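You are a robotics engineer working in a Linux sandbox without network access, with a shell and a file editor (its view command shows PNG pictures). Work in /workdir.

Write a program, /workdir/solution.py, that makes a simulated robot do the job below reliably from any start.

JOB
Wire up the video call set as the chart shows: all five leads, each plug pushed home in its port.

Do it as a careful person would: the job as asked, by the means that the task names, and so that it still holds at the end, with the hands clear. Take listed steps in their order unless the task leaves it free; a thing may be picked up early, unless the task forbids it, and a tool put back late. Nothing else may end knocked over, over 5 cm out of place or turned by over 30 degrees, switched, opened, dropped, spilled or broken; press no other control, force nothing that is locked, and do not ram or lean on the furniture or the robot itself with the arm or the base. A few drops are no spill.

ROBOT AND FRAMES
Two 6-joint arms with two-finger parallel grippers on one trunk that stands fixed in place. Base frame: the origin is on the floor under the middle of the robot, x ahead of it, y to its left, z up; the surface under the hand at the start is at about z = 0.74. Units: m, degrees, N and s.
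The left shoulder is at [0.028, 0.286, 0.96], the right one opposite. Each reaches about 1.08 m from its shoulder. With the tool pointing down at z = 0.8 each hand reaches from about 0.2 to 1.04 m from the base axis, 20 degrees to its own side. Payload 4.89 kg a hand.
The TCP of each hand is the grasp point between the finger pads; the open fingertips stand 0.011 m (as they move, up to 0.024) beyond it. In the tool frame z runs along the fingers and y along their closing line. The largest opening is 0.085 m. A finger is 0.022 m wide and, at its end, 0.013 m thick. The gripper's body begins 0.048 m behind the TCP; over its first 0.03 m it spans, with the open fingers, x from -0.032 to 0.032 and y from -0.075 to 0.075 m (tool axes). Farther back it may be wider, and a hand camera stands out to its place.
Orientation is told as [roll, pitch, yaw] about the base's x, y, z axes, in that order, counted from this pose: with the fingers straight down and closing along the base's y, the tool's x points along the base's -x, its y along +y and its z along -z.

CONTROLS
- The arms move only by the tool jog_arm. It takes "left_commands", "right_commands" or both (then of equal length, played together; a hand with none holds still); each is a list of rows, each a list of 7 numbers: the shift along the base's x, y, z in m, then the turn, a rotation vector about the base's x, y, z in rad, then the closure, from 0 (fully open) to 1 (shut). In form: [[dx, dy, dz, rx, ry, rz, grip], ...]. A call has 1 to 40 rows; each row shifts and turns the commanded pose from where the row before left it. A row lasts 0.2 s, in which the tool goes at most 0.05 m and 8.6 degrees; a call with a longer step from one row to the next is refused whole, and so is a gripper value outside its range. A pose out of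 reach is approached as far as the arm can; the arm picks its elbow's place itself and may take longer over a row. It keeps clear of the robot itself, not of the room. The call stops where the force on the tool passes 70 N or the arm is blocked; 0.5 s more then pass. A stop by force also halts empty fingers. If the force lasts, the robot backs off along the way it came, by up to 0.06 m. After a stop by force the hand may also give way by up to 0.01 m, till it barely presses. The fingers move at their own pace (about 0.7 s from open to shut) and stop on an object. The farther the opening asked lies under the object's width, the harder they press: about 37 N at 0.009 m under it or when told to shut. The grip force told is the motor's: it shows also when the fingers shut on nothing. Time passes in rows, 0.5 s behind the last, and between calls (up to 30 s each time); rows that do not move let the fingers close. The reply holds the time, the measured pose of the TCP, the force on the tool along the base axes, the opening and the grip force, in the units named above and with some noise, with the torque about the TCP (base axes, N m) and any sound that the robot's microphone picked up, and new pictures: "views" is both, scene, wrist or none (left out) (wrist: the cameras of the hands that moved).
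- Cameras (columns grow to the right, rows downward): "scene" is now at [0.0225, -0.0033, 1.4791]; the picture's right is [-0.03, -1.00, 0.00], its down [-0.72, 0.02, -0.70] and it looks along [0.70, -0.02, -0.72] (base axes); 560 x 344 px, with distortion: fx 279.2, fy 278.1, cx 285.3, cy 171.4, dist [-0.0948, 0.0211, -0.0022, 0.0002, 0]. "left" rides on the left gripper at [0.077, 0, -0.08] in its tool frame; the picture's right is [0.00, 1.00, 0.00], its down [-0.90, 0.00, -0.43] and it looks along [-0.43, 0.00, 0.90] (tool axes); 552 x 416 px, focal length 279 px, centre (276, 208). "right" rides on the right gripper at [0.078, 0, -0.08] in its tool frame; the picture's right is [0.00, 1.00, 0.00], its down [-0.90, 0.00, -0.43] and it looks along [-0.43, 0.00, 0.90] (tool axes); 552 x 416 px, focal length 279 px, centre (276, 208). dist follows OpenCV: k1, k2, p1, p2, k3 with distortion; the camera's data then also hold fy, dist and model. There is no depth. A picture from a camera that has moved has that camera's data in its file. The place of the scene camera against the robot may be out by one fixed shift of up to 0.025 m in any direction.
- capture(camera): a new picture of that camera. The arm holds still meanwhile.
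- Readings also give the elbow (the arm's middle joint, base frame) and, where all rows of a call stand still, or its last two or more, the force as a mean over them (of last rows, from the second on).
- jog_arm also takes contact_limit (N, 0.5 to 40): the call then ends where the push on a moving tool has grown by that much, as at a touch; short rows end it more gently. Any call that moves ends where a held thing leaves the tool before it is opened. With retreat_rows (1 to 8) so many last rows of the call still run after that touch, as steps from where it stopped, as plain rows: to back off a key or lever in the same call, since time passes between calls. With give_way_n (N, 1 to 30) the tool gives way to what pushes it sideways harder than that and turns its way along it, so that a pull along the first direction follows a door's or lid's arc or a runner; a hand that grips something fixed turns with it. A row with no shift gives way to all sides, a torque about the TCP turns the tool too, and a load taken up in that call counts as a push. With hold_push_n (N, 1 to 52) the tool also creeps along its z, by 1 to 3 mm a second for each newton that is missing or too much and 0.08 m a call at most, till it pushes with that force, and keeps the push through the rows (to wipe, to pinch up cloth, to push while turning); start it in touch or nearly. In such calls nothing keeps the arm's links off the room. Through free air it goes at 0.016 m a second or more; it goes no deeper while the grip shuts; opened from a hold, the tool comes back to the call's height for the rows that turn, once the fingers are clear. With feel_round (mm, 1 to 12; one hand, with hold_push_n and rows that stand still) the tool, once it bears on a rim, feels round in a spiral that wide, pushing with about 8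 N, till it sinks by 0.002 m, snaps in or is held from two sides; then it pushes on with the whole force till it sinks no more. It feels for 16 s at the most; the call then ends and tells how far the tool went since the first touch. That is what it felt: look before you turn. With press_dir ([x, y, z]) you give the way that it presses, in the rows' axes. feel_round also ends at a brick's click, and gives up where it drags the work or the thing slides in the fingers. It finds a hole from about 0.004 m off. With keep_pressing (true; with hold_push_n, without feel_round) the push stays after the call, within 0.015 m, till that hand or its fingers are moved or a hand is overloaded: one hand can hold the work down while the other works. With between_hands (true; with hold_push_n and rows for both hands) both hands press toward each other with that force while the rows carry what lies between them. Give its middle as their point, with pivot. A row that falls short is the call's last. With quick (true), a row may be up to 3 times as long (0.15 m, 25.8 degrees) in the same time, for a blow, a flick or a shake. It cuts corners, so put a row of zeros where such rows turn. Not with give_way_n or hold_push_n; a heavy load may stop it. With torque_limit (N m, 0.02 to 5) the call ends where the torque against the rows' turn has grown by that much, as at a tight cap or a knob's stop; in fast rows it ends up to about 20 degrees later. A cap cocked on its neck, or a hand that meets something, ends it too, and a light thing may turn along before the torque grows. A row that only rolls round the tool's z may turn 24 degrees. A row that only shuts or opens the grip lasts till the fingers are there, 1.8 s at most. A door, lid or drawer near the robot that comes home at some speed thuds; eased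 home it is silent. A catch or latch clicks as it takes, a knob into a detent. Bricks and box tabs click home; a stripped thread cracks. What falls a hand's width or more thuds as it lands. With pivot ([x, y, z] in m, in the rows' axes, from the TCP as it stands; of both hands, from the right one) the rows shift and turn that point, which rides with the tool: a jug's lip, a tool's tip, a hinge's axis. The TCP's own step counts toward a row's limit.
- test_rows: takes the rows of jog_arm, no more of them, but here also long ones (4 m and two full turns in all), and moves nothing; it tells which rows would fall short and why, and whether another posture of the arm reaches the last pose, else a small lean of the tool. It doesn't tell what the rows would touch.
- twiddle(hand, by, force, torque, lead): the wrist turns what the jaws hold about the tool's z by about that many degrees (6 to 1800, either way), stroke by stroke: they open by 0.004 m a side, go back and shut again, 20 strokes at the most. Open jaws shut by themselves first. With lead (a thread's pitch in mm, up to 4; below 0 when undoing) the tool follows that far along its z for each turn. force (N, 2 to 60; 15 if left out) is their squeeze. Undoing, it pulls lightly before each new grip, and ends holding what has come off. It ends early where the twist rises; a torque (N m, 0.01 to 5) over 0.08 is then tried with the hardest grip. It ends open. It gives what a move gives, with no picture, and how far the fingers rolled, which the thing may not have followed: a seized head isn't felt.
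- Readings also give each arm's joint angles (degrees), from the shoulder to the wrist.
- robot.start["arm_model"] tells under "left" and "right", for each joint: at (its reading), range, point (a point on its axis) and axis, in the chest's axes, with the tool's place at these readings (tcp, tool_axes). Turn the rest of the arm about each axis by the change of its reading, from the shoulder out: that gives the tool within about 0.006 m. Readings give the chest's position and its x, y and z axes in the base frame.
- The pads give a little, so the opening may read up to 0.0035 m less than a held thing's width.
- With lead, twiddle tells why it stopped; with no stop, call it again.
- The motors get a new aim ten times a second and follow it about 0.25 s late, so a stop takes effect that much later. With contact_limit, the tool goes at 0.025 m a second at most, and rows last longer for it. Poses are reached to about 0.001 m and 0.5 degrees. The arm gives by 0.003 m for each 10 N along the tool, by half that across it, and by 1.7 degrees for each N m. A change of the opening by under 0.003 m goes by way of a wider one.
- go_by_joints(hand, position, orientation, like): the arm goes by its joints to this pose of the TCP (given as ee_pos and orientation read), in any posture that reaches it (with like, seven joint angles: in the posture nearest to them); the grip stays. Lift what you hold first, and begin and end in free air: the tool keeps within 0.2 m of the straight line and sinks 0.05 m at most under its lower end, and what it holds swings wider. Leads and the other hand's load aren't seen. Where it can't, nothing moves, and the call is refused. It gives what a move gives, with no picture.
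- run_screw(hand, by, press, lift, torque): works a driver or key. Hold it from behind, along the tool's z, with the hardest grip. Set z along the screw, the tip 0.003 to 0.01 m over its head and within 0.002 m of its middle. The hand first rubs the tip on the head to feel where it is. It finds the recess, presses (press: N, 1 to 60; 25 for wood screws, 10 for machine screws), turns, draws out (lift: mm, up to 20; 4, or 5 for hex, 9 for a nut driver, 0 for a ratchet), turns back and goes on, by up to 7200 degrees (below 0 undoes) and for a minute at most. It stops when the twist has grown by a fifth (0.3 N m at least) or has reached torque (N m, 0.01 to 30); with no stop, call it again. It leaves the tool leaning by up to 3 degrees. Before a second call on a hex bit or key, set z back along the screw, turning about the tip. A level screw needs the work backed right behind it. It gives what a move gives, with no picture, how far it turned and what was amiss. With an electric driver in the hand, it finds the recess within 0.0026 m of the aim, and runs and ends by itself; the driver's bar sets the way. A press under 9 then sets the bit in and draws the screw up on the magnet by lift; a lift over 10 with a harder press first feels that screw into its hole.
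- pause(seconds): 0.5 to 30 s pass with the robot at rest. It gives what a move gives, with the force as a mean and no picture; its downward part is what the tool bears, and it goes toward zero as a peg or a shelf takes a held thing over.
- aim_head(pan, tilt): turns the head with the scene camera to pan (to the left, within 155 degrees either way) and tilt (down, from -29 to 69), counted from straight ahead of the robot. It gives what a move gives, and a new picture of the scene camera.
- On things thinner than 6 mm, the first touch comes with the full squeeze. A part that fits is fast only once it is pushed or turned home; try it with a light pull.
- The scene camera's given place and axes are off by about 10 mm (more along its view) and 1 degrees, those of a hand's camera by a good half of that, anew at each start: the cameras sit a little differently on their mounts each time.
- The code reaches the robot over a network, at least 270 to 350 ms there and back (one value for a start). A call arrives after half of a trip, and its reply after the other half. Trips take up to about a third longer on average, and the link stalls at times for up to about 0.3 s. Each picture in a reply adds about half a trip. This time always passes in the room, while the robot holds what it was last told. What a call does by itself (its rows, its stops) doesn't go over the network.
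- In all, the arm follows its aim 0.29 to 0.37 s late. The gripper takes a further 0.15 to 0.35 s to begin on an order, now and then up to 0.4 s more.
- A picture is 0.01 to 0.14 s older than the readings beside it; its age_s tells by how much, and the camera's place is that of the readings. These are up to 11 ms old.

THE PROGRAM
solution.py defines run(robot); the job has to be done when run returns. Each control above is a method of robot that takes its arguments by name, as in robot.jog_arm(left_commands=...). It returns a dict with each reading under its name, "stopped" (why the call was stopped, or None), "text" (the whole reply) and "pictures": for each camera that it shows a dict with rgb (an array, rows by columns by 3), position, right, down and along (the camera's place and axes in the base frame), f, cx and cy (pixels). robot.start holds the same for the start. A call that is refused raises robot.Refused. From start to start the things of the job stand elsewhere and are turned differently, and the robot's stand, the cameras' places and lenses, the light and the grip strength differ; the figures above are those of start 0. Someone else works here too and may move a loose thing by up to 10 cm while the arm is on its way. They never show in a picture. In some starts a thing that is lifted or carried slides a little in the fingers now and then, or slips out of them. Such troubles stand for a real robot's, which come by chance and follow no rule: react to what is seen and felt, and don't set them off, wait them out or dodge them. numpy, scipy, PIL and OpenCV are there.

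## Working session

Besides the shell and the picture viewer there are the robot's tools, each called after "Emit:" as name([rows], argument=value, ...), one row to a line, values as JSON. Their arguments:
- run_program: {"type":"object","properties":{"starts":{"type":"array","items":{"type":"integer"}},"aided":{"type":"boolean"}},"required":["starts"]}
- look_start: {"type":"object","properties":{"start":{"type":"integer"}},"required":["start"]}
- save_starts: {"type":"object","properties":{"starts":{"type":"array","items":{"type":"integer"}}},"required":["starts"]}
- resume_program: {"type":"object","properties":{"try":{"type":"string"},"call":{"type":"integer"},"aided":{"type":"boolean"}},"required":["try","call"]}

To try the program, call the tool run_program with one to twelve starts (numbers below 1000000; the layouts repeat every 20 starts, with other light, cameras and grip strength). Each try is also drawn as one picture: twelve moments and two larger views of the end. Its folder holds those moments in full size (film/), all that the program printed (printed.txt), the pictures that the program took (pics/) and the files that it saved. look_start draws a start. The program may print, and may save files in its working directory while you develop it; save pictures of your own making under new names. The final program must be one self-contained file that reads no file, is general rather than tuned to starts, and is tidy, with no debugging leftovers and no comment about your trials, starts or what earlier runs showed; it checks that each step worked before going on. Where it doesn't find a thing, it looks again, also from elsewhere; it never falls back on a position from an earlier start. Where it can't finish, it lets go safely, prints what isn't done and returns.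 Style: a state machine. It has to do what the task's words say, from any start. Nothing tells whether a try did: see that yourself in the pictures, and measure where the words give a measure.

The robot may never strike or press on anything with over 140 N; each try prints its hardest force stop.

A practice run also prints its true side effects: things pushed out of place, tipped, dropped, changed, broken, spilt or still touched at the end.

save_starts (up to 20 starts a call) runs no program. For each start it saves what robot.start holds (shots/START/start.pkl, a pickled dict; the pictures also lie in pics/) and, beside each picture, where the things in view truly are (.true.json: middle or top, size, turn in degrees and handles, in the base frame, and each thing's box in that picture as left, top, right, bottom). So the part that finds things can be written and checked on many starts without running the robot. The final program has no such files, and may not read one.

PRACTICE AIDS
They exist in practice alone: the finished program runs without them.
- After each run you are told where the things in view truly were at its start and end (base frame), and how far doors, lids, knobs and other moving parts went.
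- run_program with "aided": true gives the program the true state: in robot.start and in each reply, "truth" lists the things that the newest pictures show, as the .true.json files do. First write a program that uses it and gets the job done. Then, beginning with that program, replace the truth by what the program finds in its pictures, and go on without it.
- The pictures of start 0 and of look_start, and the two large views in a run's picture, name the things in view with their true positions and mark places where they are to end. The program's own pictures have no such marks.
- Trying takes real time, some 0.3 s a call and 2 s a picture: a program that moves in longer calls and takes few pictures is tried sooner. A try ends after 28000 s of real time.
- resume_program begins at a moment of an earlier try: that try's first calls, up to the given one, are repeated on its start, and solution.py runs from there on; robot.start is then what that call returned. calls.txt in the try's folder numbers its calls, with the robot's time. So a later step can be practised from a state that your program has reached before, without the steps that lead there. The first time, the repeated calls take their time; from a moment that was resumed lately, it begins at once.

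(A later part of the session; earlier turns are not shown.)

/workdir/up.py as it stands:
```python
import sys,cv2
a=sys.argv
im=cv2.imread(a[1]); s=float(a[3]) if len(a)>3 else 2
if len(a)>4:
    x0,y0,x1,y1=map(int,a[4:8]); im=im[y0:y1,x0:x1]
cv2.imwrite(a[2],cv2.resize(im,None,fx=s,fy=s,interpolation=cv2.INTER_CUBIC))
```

View /workdir/v/g0.png

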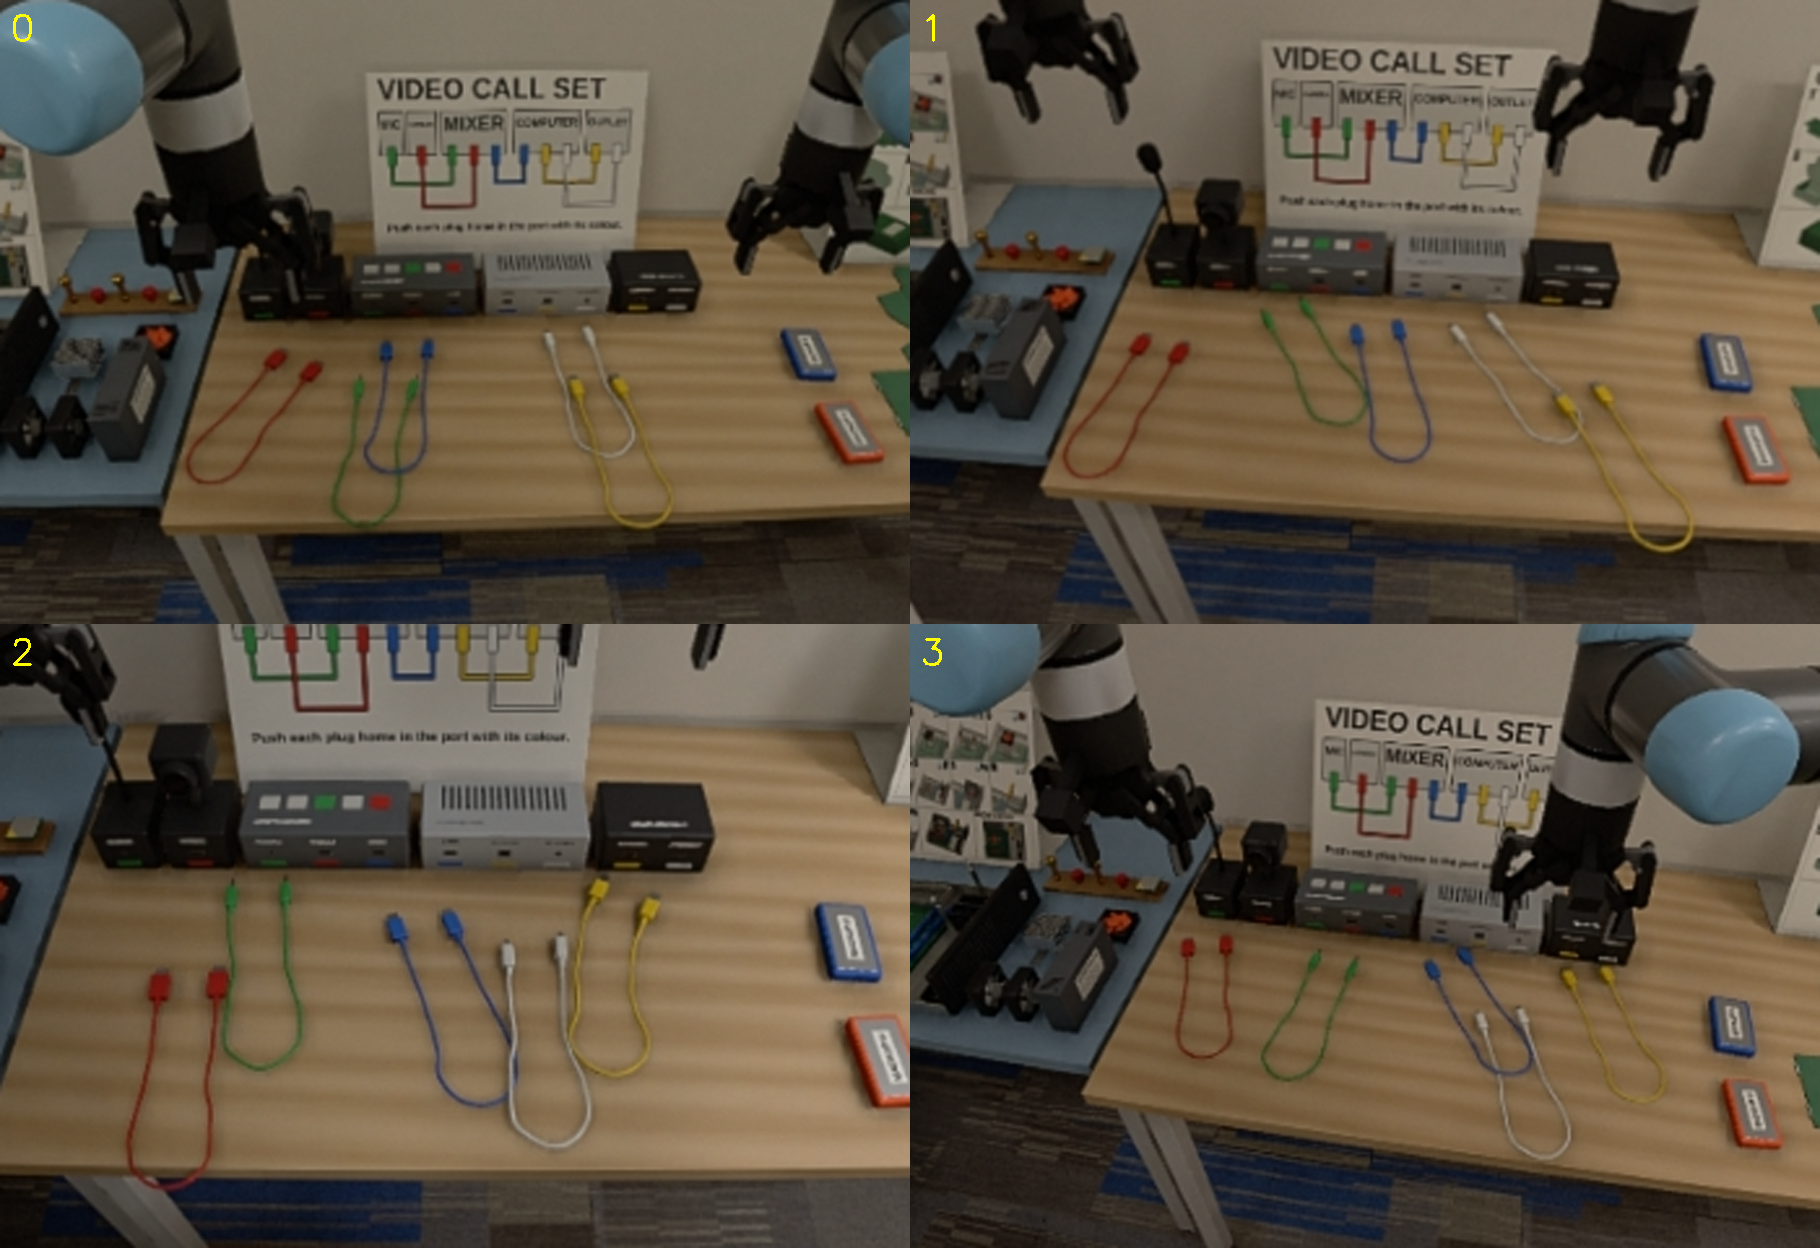

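View /workdir/v/g1.png

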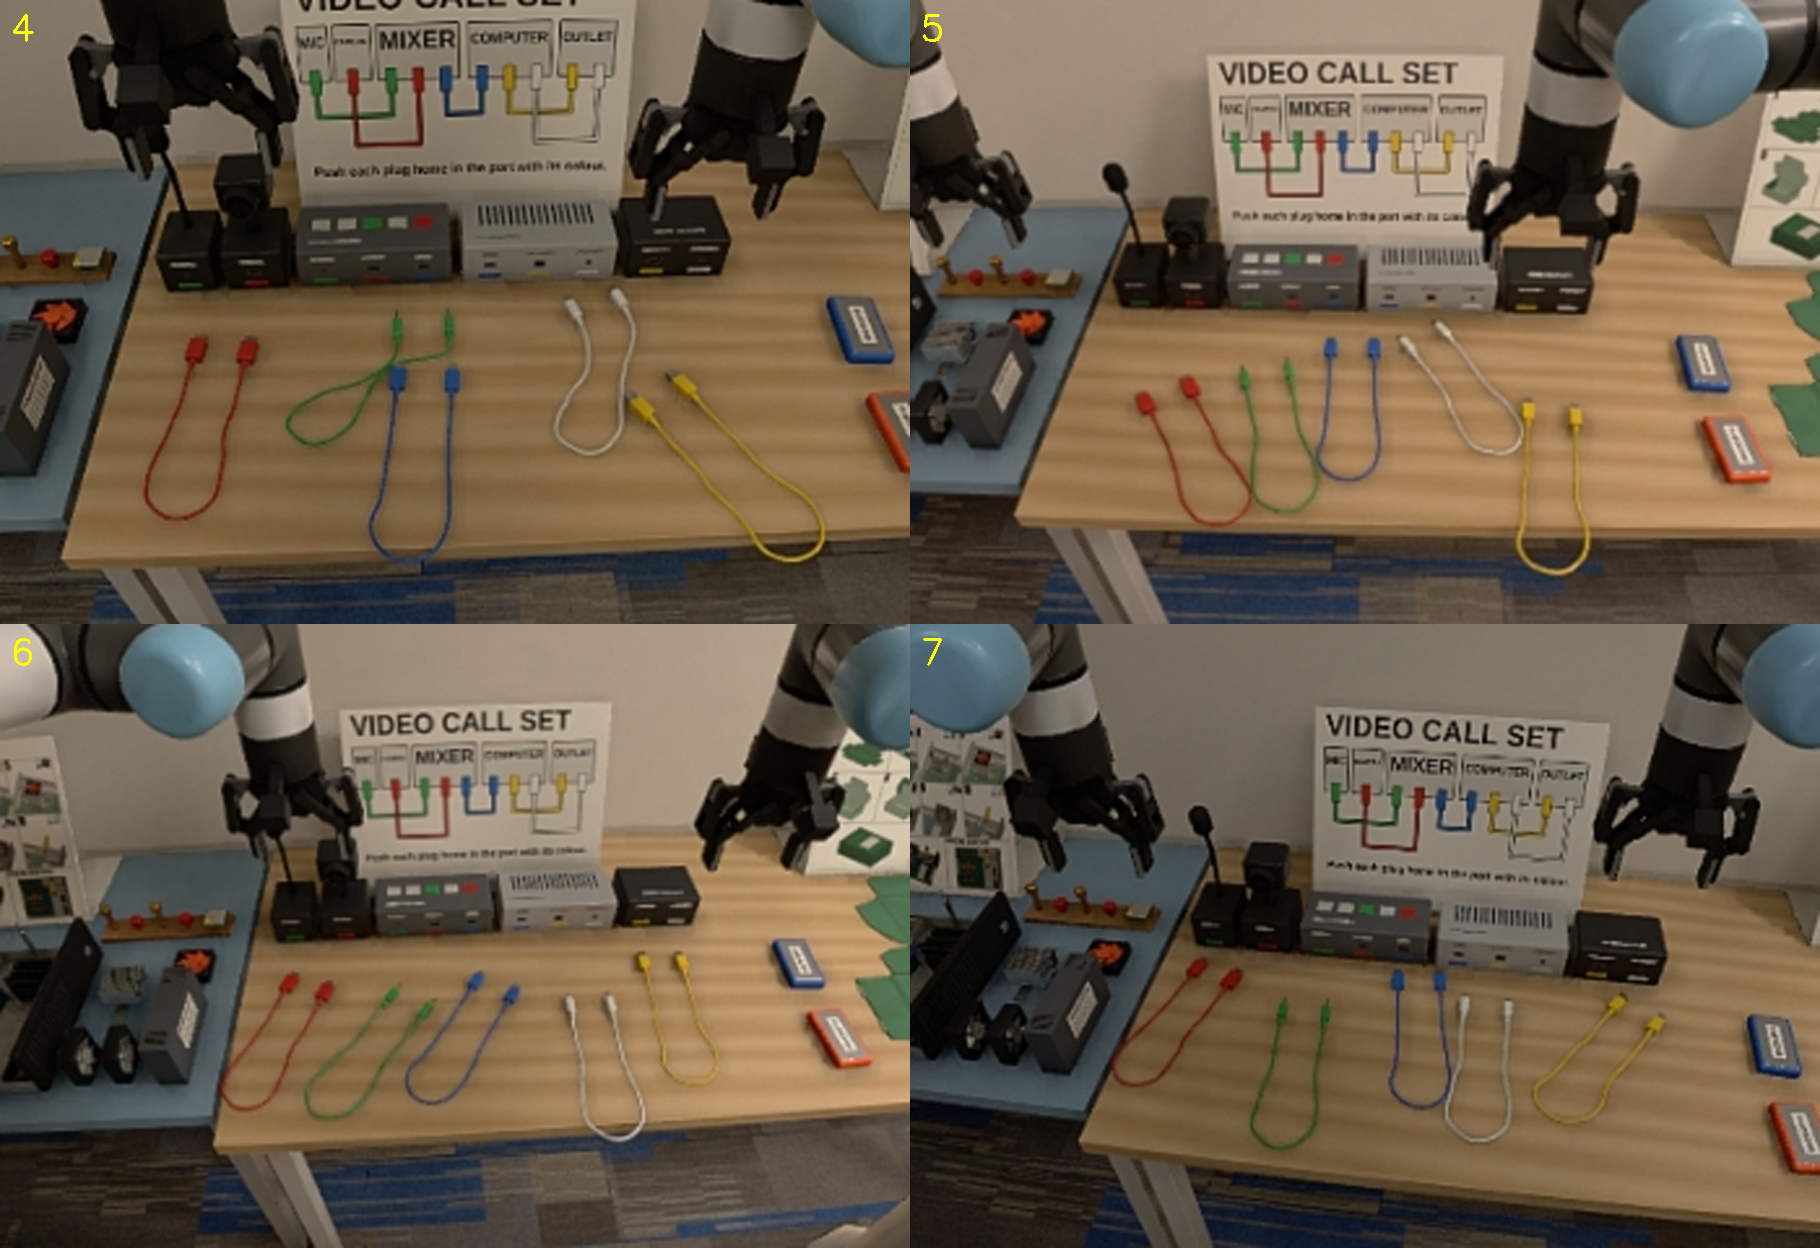

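View /workdir/v/g2.png

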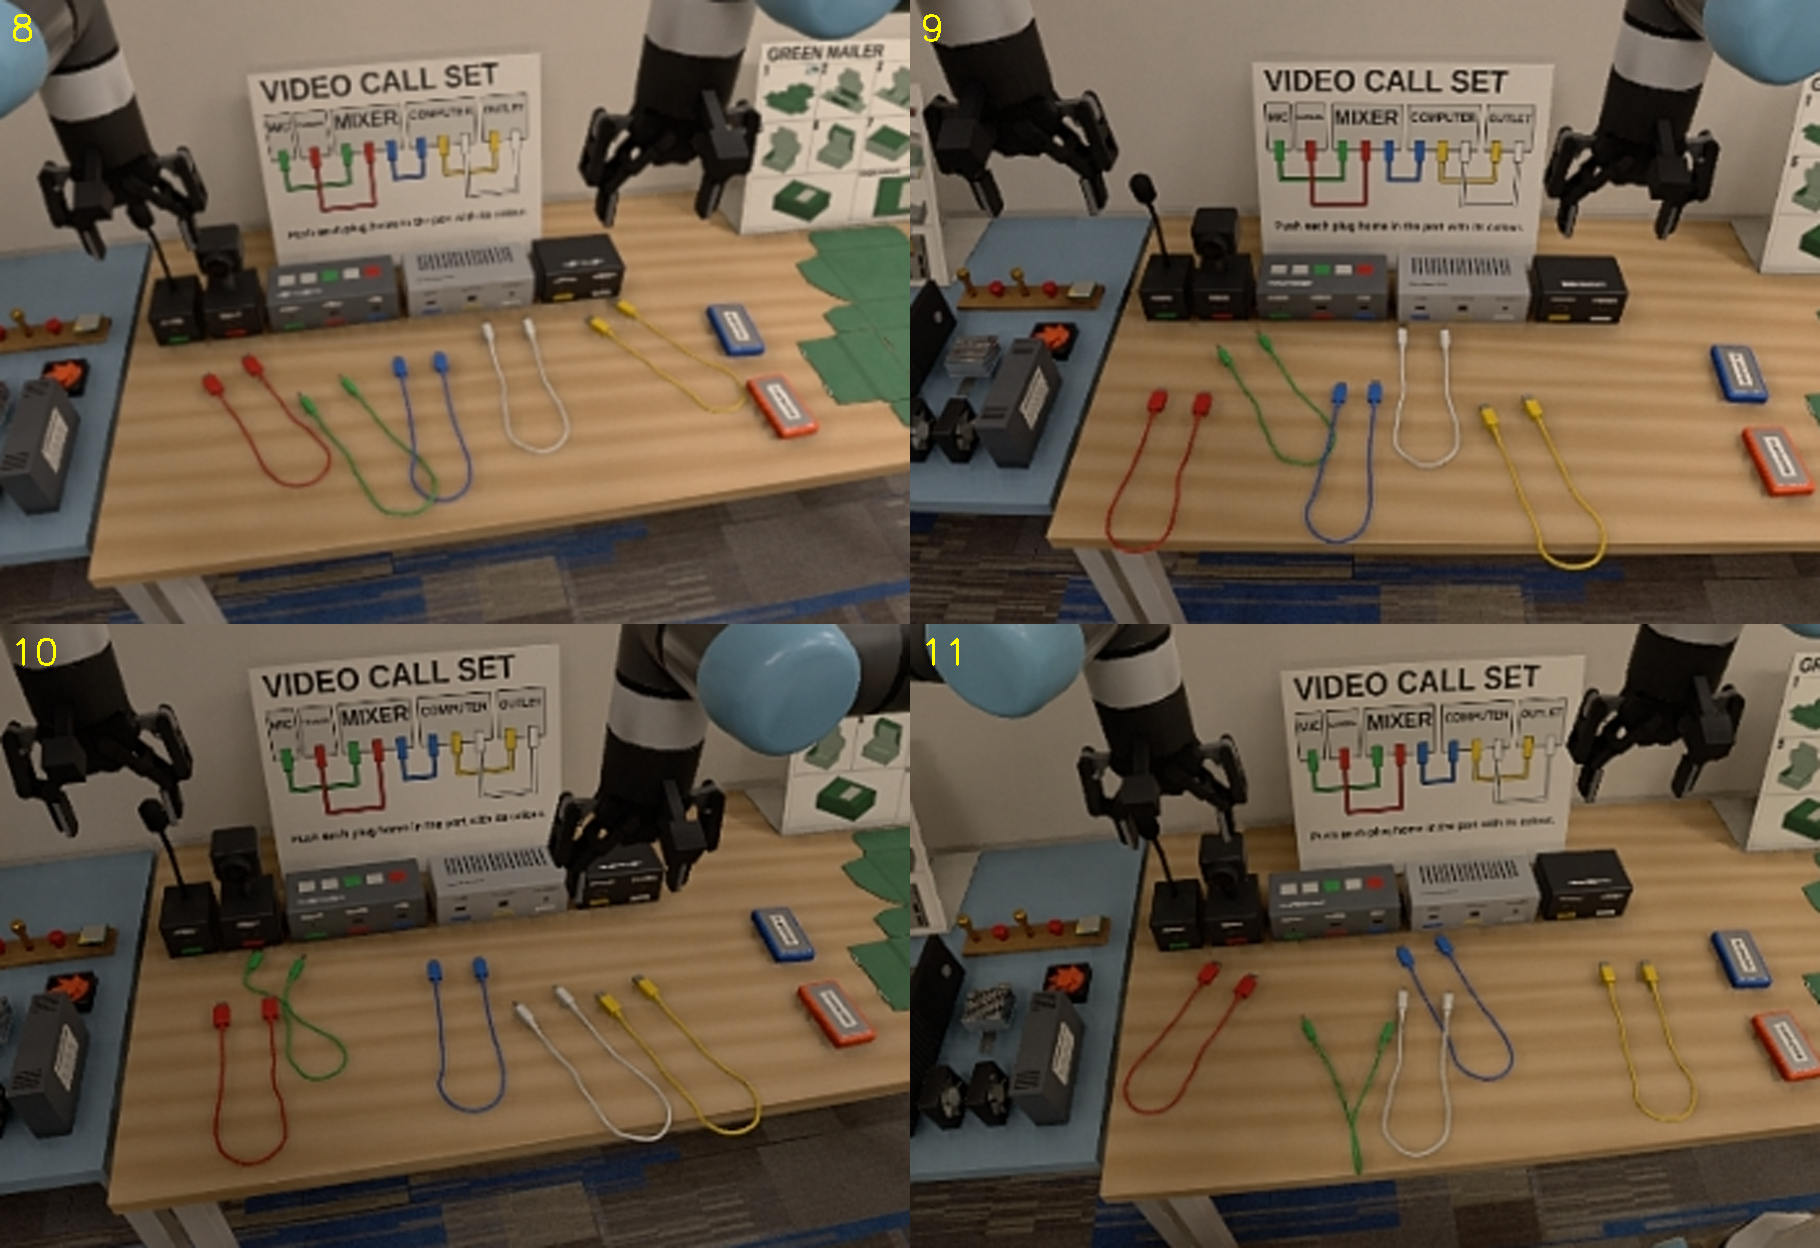

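```bash
cd /workdir; python3 -c "
import json,pickle
names=set()
for s in range(20):
    th={}
    for c in ['scene','left','right']:
        for t in json.load(open(f'shots/{s}/pics/000_{c}.true.json'))['things']:
            names.add(t['name'])
            if 'plug' in t['name']: th[(t['name'],tuple(t['centre']))]=t
    st=pickle.load(open(f'shots/{s}/start.pkl','rb'))
    print(s,st['left_ee_pos'],st['right_ee_pos'],st['head pan, tilt'], st['pictures']['scene']['f'],st['pictures']['left']['f'],st['pictures']['right']['f'])
    print('   ',' '.join('%s(%.3f,%.3f,%.3f|%d)'%(k[0][0],*k[1],t['yaw']+90) for k,t in sorted(th.items())))
print(names)
print(st.keys())
"
```

```text
0 [0.5338, 0.1688, 1.0585] [0.6285, -0.3726, 1.009] [-1.8, 45.8] 279.2 278.7 278.7
    b(0.787,0.072,0.745|1) b(0.790,0.012,0.745|-5) g(0.713,0.032,0.745|-13) g(0.715,0.106,0.745|-3) r(0.748,0.176,0.745|-26) r(0.774,0.230,0.745|-26) w(0.802,-0.165,0.746|6) w(0.812,-0.224,0.746|7) y(0.703,-0.190,0.746|6) y(0.705,-0.250,0.746|12)
1 [0.6653, 0.3492, 1.1057] [0.6083, -0.1728, 1.1006] [4.5, 49.3] 277.4 278.7 278.7
    b(0.729,0.070,0.745|13) b(0.743,0.012,0.745|13) g(0.753,0.202,0.745|29) g(0.783,0.149,0.745|29) r(0.675,0.312,0.745|-12) r(0.688,0.371,0.745|-12) w(0.740,-0.071,0.746|31) w(0.770,-0.123,0.746|31) y(0.618,-0.207,0.747|24) y(0.639,-0.259,0.746|22)
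2 [0.5741, 0.3344, 1.0079] [0.5424, -0.1396, 1.1014] [-1.2, 56.4] 319.1 278.7 278.7
    b(0.574,0.049,0.745|18) b(0.582,-0.011,0.745|20) g(0.622,0.235,0.745|5) g(0.627,0.175,0.745|5) r(0.496,0.291,0.745|4) r(0.500,0.231,0.745|4) w(0.538,-0.068,0.746|1) w(0.549,-0.125,0.746|-2) y(0.604,-0.227,0.746|-27) y(0.631,-0.173,0.746|-27)
3 [0.4978, 0.323, 1.0994] [0.5549, -0.0814, 1.0314] [10.3, 48.8] 260.4 278.7 278.7
    b(0.752,0.046,0.745|26) b(0.791,-0.001,0.745|31) g(0.737,0.167,0.745|-7) g(0.744,0.226,0.745|-7) r(0.736,0.430,0.745|17) r(0.754,0.373,0.745|17) w(0.659,-0.033,0.746|19) w(0.677,-0.090,0.746|18) y(0.767,-0.158,0.746|19) y(0.787,-0.215,0.746|18)
4 [0.5316, 0.1753, 1.0905] [0.5668, -0.2226, 1.0095] [-2.6, 50.0] 317.3 278.7 278.7
    b(0.604,-0.006,0.745|-5) b(0.610,0.054,0.745|-5) g(0.689,0.055,0.745|1) g(0.691,-0.005,0.745|1) r(0.656,0.226,0.745|-6) r(0.662,0.286,0.745|-6) w(0.707,-0.153,0.746|15) w(0.723,-0.211,0.746|15) y(0.555,-0.207,0.746|29) y(0.585,-0.259,0.746|29)
5 [0.6757, 0.4374, 1.0101] [0.6057, -0.1445, 1.0383] [-0.4, 47.3] 286.9 278.7 278.7
    b(0.782,0.072,0.745|1) b(0.783,0.012,0.745|1) g(0.723,0.184,0.745|16) g(0.739,0.127,0.745|12) r(0.674,0.308,0.745|33) r(0.703,0.255,0.745|30) w(0.789,-0.033,0.746|32) w(0.821,-0.084,0.746|32) y(0.660,-0.245,0.746|-7) y(0.668,-0.186,0.746|-7)
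6 [0.6211, 0.1314, 1.0201] [0.5627, -0.3703, 1.029] [-4.0, 50.4] 242.2 278.7 278.7
    b(0.626,-0.126,0.745|-31) b(0.657,-0.075,0.745|-31) g(0.605,0.002,0.745|-34) g(0.639,0.051,0.745|-34) r(0.649,0.153,0.745|-21) r(0.671,0.209,0.745|-21) w(0.597,-0.269,0.746|-1) w(0.598,-0.209,0.746|-1) y(0.675,-0.400,0.746|-3) y(0.678,-0.341,0.746|-3)
7 [0.5843, 0.3658, 1.0548] [0.6522, -0.1947, 1.0462] [7.0, 46.7] 282.5 278.7 278.7
    b(0.773,0.075,0.745|6) b(0.780,0.015,0.745|6) g(0.695,0.227,0.745|3) g(0.698,0.167,0.745|3) r(0.745,0.314,0.745|-17) r(0.762,0.372,0.745|-17) w(0.733,-0.081,0.746|-2) w(0.735,-0.021,0.746|-2) y(0.731,-0.284,0.746|-34) y(0.764,-0.234,0.746|-34)
8 [0.6575, 0.2, 1.0274] [0.5374, -0.2803, 1.0934] [-9.3, 47.6] 273.4 278.7 278.7
    b(0.714,-0.050,0.745|3) b(0.715,-0.107,0.745|0) g(0.667,0.077,0.745|27) g(0.693,0.022,0.745|28) r(0.722,0.204,0.745|28) r(0.750,0.151,0.745|28) w(0.764,-0.243,0.746|0) w(0.764,-0.183,0.746|0) y(0.751,-0.345,0.746|32) y(0.782,-0.396,0.746|32)
9 [0.5624, 0.295, 1.1091] [0.6076, -0.2194, 1.0551] [1.6, 48.4] 283.2 278.7 278.7
    b(0.670,0.052,0.745|-7) b(0.672,0.006,0.745|-4) g(0.740,0.213,0.745|31) g(0.769,0.161,0.745|30) r(0.649,0.230,0.745|-5) r(0.654,0.290,0.745|-5) w(0.776,-0.092,0.746|-1) w(0.778,-0.032,0.746|-1) y(0.629,-0.139,0.746|15) y(0.645,-0.197,0.746|15)
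10 [0.6478, 0.1817, 1.067] [0.5366, -0.2605, 1.0128] [-9.4, 48.0] 291.4 278.7 278.7
    b(0.720,-0.167,0.745|-4) b(0.724,-0.108,0.745|-4) g(0.764,0.069,0.745|-25) g(0.789,0.124,0.745|-25) r(0.693,0.165,0.745|2) r(0.695,0.105,0.745|2) w(0.629,-0.205,0.746|20) w(0.650,-0.261,0.746|20) y(0.626,-0.312,0.746|18) y(0.645,-0.369,0.746|18)
11 [0.5453, 0.1319, 1.0441] [0.5172, -0.3077, 1.0831] [-5.2, 54.7] 256.0 278.7 278.7
    b(0.614,-0.112,0.745|14) b(0.631,-0.170,0.745|16) g(0.491,-0.073,0.745|129) g(0.505,0.030,0.745|207) r(0.584,0.114,0.745|-29) r(0.614,0.166,0.745|-29) w(0.527,-0.157,0.747|-14) w(0.538,-0.098,0.746|-10) y(0.548,-0.446,0.746|-4) y(0.553,-0.387,0.746|-4)
12 [0.583, 0.3427, 1.0888] [0.5474, -0.1206, 1.0353] [9.8, 52.6] 255.4 278.7 278.7
    b(0.627,0.116,0.745|34) b(0.663,0.068,0.745|32) g(0.667,0.288,0.745|-17) g(0.684,0.345,0.745|-17) r(0.596,0.342,0.745|-7) r(0.603,0.402,0.745|-7) w(0.656,-0.020,0.746|8) w(0.662,-0.079,0.746|4) y(0.542,-0.163,0.746|26) y(0.568,-0.217,0.746|26)
13 [0.5938, 0.1776, 1.0246] [0.6228, -0.3605, 1.0555] [-4.6, 46.7] 254.9 278.7 278.7
    b(0.652,-0.014,0.745|33) b(0.680,-0.061,0.746|34) g(0.709,0.110,0.745|31) g(0.740,0.058,0.745|31) r(0.756,0.158,0.745|-12) r(0.769,0.217,0.745|-12) w(0.773,-0.067,0.746|14) w(0.787,-0.124,0.746|12) y(0.759,-0.391,0.746|-30) y(0.789,-0.340,0.746|-30)
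14 [0.6134, 0.4224, 1.0808] [0.69, -0.1922, 1.0092] [2.6, 51.4] 259.8 278.7 278.7
    b(0.574,0.066,0.745|6) b(0.580,0.006,0.745|6) g(0.602,0.118,0.745|-15) g(0.614,0.176,0.745|-11) r(0.595,0.358,0.745|24) r(0.619,0.303,0.745|24) w(0.636,-0.041,0.746|33) w(0.659,-0.100,0.746|30) y(0.647,-0.180,0.747|-10) y(0.652,-0.240,0.746|-10)
15 [0.6121, 0.2552, 1.1059] [0.5892, -0.299, 1.0947] [-3.6, 46.8] 277.6 278.7 278.7
    b(0.685,-0.039,0.745|5) b(0.691,-0.099,0.745|5) g(0.762,0.099,0.745|-20) g(0.783,0.156,0.745|-20) r(0.775,0.219,0.745|-16) r(0.790,0.276,0.745|-5) w(0.728,-0.179,0.746|19) w(0.748,-0.236,0.746|19) y(0.707,-0.323,0.746|6) y(0.713,-0.383,0.746|6)
16 [0.6598, 0.3162, 1.0707] [0.6863, -0.2619, 1.0495] [-12.4, 54.0] 295.5 278.7 278.7
    b(0.732,-0.057,0.745|-6) b(0.738,0.003,0.745|-6) g(0.694,0.203,0.745|23) g(0.717,0.148,0.745|23) r(0.574,0.273,0.745|24) r(0.598,0.218,0.745|24) w(0.674,-0.215,0.746|-21) w(0.696,-0.159,0.746|-21) y(0.521,-0.213,0.746|34) y(0.555,-0.263,0.746|34)
17 [0.5526, 0.3434, 1.1065] [0.5304, -0.1824, 1.056] [-0.9, 53.7] 305.3 278.7 278.7
    b(0.629,0.045,0.745|-15) b(0.645,0.103,0.745|-15) g(0.665,0.245,0.745|5) g(0.669,0.185,0.745|4) r(0.527,0.180,0.745|-16) r(0.543,0.238,0.745|-16) w(0.563,-0.073,0.746|-20) w(0.584,-0.017,0.746|-20) y(0.650,-0.167,0.746|10) y(0.660,-0.226,0.746|10)
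18 [0.6244, 0.1722, 1.094] [0.6481, -0.3149, 1.0863] [-6.1, 47.7] 286.7 278.7 278.7
    b(0.684,-0.085,0.745|-34) b(0.721,-0.038,0.745|-32) g(0.685,0.116,0.745|3) g(0.688,0.059,0.745|3) r(0.711,0.153,0.745|-9) r(0.720,0.212,0.745|-9) w(0.734,-0.161,0.746|21) w(0.755,-0.217,0.746|21) y(0.657,-0.279,0.746|11) y(0.669,-0.338,0.746|11)
19 [0.6158, 0.2116, 1.0725] [0.5856, -0.3011, 1.059] [-2.7, 50.6] 269.0 278.7 278.7
    b(0.609,-0.015,0.745|22) b(0.631,-0.071,0.745|22) g(0.705,0.107,0.745|4) g(0.709,0.047,0.745|4) r(0.678,0.243,0.745|10) r(0.689,0.184,0.745|10) w(0.581,-0.192,0.747|18) w(0.589,-0.142,0.746|15) y(0.631,-0.346,0.746|-32) y(0.663,-0.296,0.746|-27)
{'green plug', 'power supply', 'orange drive', 'red lead', 'yellow lead', 'yellow plug', 'green lead', 'white lead', 'blue lead', 'white plug', 'blue plug', 'red plug'}
dict_keys(['stopped', 'text', 't', 'left_ee_pos', 'left_orientation', 'left_contact_force', 'left_ft_torque', 'left_gripper_width', 'left_finger_force', 'left_joint angles', 'left_elbow', 'right_ee_pos', 'right_orientation', 'right_contact_force', 'right_ft_torque', 'right_gripper_width', 'right_finger_force', 'right_joint angles', 'right_elbow', 'chest position', 'chest axes', 'head pan, tilt', 'pictures'])
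```

View /workdir/v/g3.png

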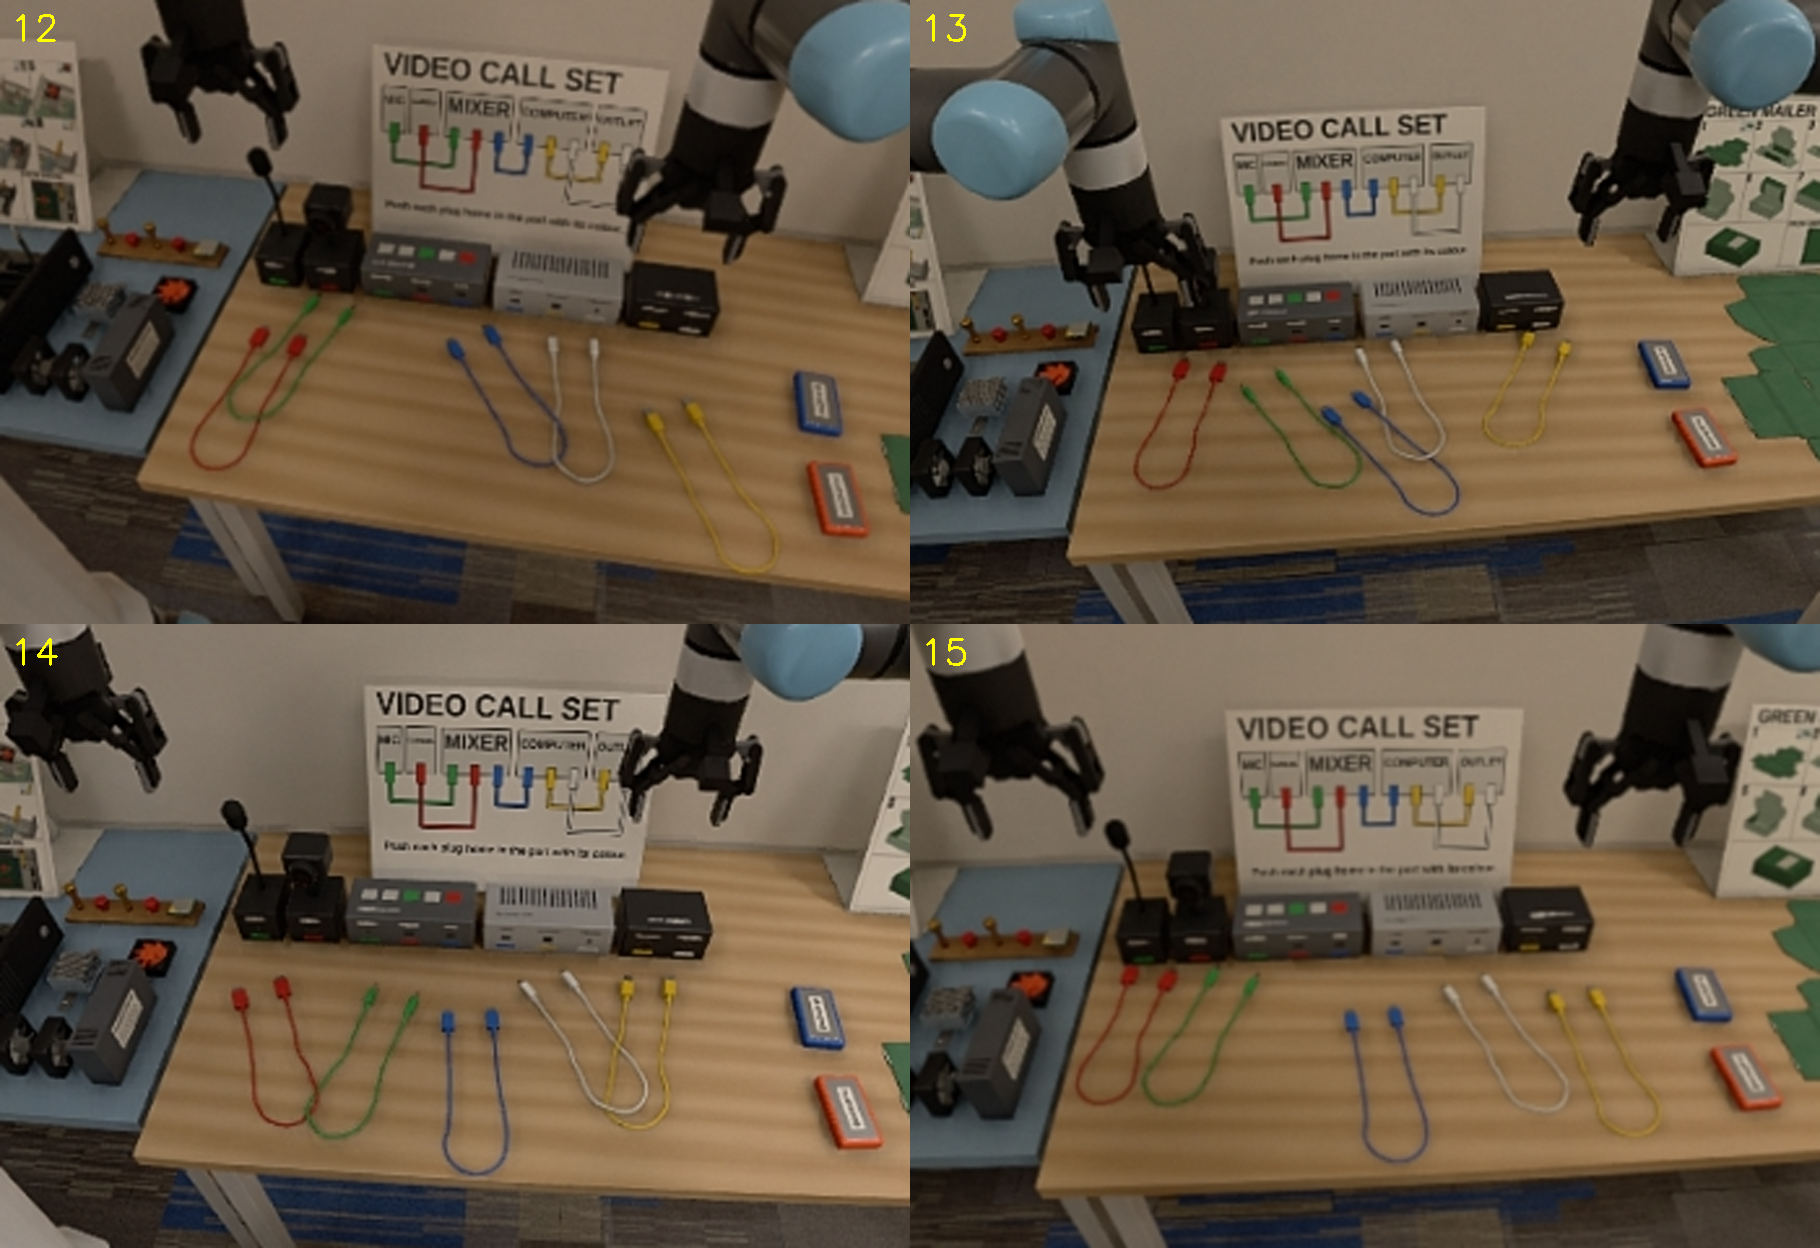

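View /workdir/v/g4.png

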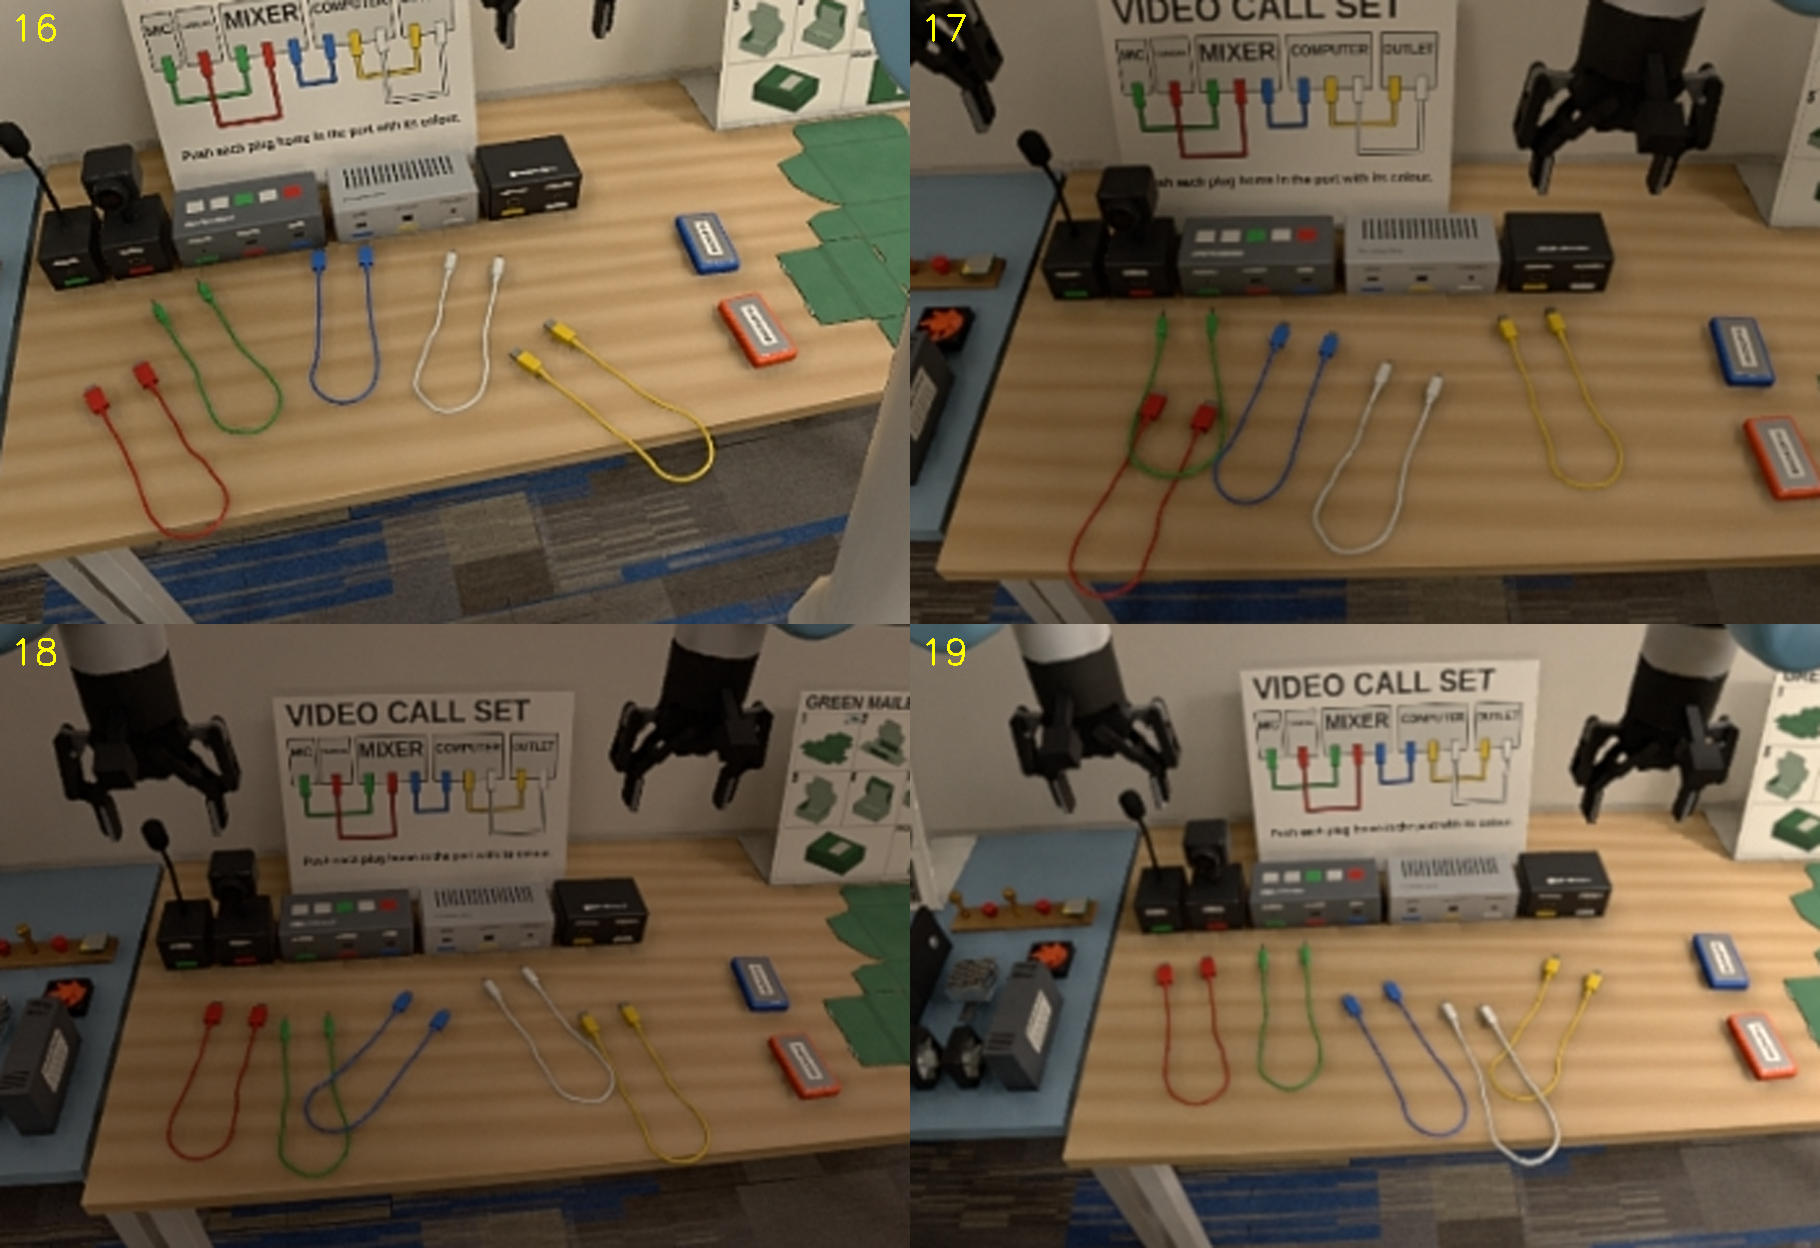

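```bash
cd /workdir; cat > geo.py <<'E'
import numpy as np, cv2, json, pickle
def load(path):
    p=json.load(open(path+'.json')); p['rgb']=cv2.imread(path+'.png')[:,:,::-1].copy(); return p
def axes(p):
    return np.array([p['right'],p['down'],p['along']],float)
def rays(p,uv):
    uv=np.atleast_2d(np.array(uv,float))
    K=np.array([[p['f'],0,p['cx']],[0,p.get('fy',p['f']),p['cy']],[0,0,1]])
    n=cv2.undistortPoints(uv[:,None,:],K,np.array(p.get('dist',[0]*5),float))[:,0]
    return np.c_[n,np.ones(len(n))]@axes(p)
def onz(p,uv,z):
    r=rays(p,uv); o=np.array(p['position'])
    return o+r*((z-o[2])/r[:,2:3])
def proj(p,X):
    X=np.atleast_2d(np.array(X,float))
    c=(X-np.array(p['position']))@axes(p).T
    x=c[:,0]/c[:,2]; y=c[:,1]/c[:,2]
    k1,k2,p1,p2,k3=p.get('dist',[0]*5)
    r2=x*x+y*y; g=1+k1*r2+k2*r2*r2+k3*r2**3
    xd=x*g+2*p1*x*y+p2*(r2+2*x*x); yd=y*g+p1*(r2+2*y*y)+2*p2*x*y
    return np.c_[xd*p['f']+p['cx'],yd*p.get('fy',p['f'])+p['cy']]
E
python3 -c "
from geo import *
p=load('shots/0/pics/000_scene')
for uv in [(160+225/5,30+566/5),(160+430/5,30+560/5),(160+685/5,30+556/5),(160+920/5,30+552/5),(160+1085/5,30+550/5)]: print(onz(p,uv,0.74))
for uv in [(160+492/5,30+622/5),(160+572/5,30+618/5)]: print(onz(p,uv,0.745))
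p=load('shots/0/pics/000_right')
for uv in [(262,289),(340,289),(348,289)]: print(onz(p,uv,0.74))
"; python3 up.py shots/0/pics/000_right.png v/a.png 4 240 160 552 400
```

```text
[[0.91254564 0.30146839 0.74      ]]
[[0.91424267 0.1316792  0.74      ]]
[[ 0.91273744 -0.07872096  0.74      ]]
[[ 0.91259649 -0.27465323  0.74      ]]
[[ 0.91191406 -0.41506639  0.74      ]]
[[0.83089856 0.07705611 0.745     ]]
[[0.83360808 0.01463399 0.745     ]]
[[ 0.86057773 -0.39520491  0.74      ]]
[[ 0.86006635 -0.26992527  0.74      ]]
[[ 0.86001396 -0.25709084  0.74      ]]
```

View /workdir/v/a.png

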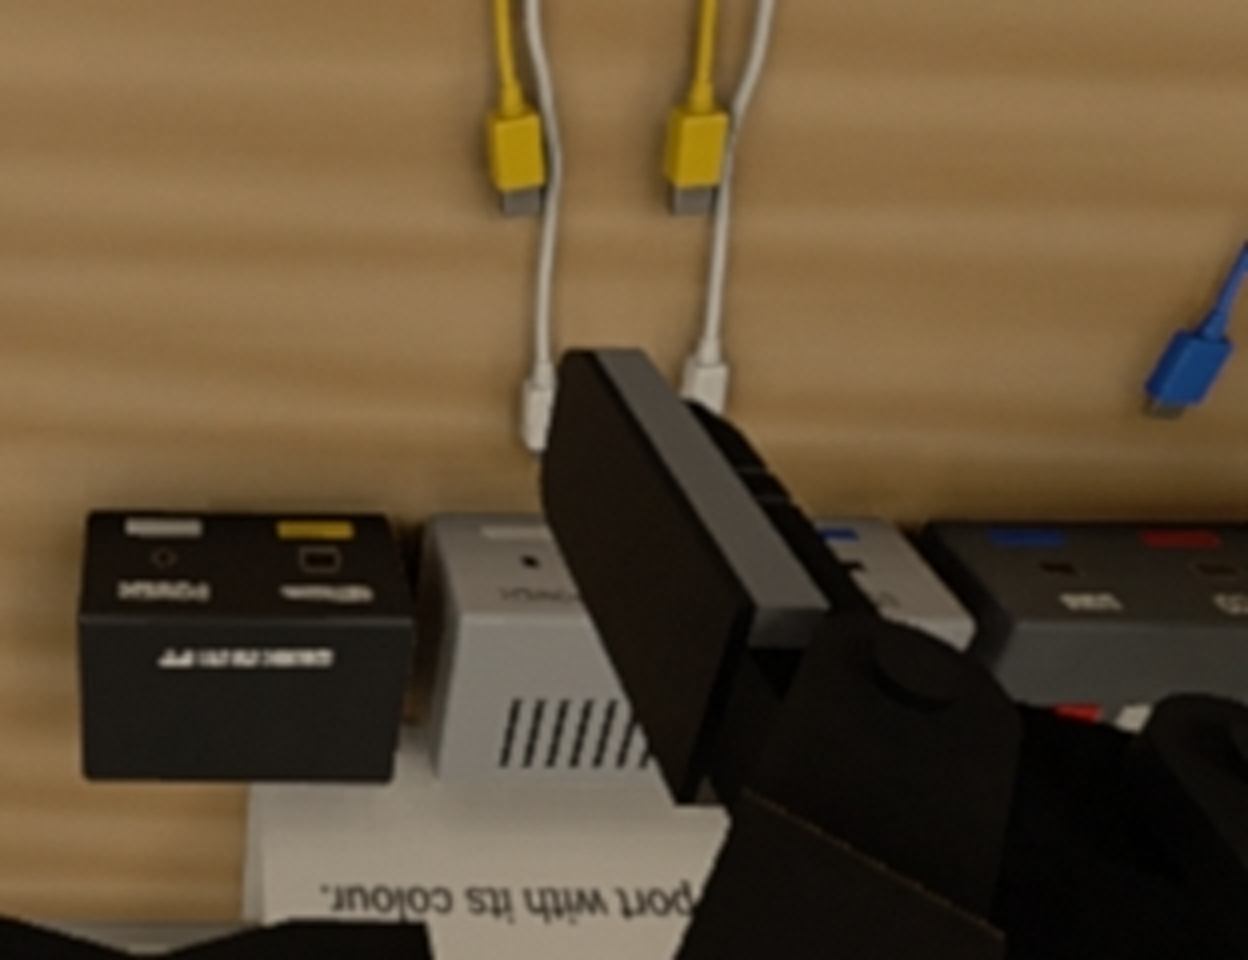

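```bash
cd /workdir; cat > base.py <<'E'
import numpy as np, cv2, pickle
from scipy.spatial.transform import Rotation as Rot
R0=np.array([[-1,0,0],[0,1,0],[0,0,-1.]])
def ori(yaw=0,tilt=0,roll=0):
    return Rot.from_euler('xyz',[roll,-tilt,yaw],degrees=True).as_matrix()@R0
class H:
    def __init__(s,robot,name):
        s.r=robot; s.n=name; s.g=0.0; s.upd(robot.start)
    def upd(s,rep):
        s.rep=rep
        if s.n+'_ee_pos' not in rep: return rep
        s.p=np.array(rep[s.n+'_ee_pos']); s.R=Rot.from_euler('xyz',rep[s.n+'_orientation'],degrees=True).as_matrix()@R0
        s.F=np.array(rep[s.n+'_contact_force']); s.w=rep[s.n+'_gripper_width']
        return rep
    def jog(s,rows,**k):
        return s.upd(s.r.jog_arm(**{s.n+'_commands':[[float(v) for v in r] for r in rows]},**k))
    def rows(s,p,R=None,g=None,step=0.04,hold=0):
        if g is not None: s.g=g
        d=np.array(p)-s.p; w=Rot.from_matrix((s.R if R is None else R)@s.R.T).as_rotvec()
        n=int(max(1,np.ceil(np.linalg.norm(d)/step),np.ceil(np.linalg.norm(w)/0.13)))
        return [[*(d/n),*(w/n),s.g]]*n+[[0,0,0,0,0,0,s.g]]*hold
    def go(s,p,R=None,g=None,step=0.04,hold=0,**k):
        return s.jog(s.rows(p,R,g,step,hold),**k)
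    def say(s,m=''):
        r=s.rep;n=s.n
        print(m,'t=%.1f'%r['t'],n,r[n+'_ee_pos'],r[n+'_orientation'],'F',r[n+'_contact_force'],'T',r[n+'_ft_torque'],'w',s.w,r[n+'_finger_force'],r['stopped'],[l for l in r['text'].split('\n') if not l.startswith(('left_','right_','chest','t:','head'))])
E
cat base.py > solution.py; cat >> solution.py <<'E'
def run(robot):
    print(robot.start.keys()); print(robot.start.get('arm_model'))
    L=H(robot,'left'); Rr=H(robot,'right')
    L.go([0.6,0.35,1.0]); L.say()
    Rr.go([0.70,-0.25,0.90],ori(0,20),views='wrist',hold=2); Rr.say()
    print(Rr.rep['text'])
    for y in (-0.36,-0.30,-0.225,-0.165,-0.105,-0.015):
        Rr.go([0.81,y,0.79],ori(0,20),views='wrist',hold=2); Rr.say()
    Rr.go([0.70,-0.1,0.85],ori(0,20),hold=2)
    Rr.go([0.60,-0.35,1.0],ori(0,0),hold=2)
    L.go([0.70,0.15,0.90],ori(0,20),views='wrist',hold=2); L.say()
    for y in (-0.015,0.045,0.105,0.18,0.255):
        L.go([0.81,y,0.79],ori(0,20),views='wrist',hold=2); L.say()
    L.go([0.78,0.18,0.79],ori(0,20),views='wrist',hold=2); L.say()
    L.go([0.78,0.18,0.79],ori(0,20),g=0.8,views='wrist',hold=6); L.say()
    L.go([0.78,0.18,0.79],ori(0,20),g=0.6,views='wrist',hold=6); L.say()
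    L.go([0.78,0.18,0.79],ori(0,20),g=1,views='both',hold=6); L.say()
    print(robot.capture(camera='left'))
E
```

```text
(no output)
```

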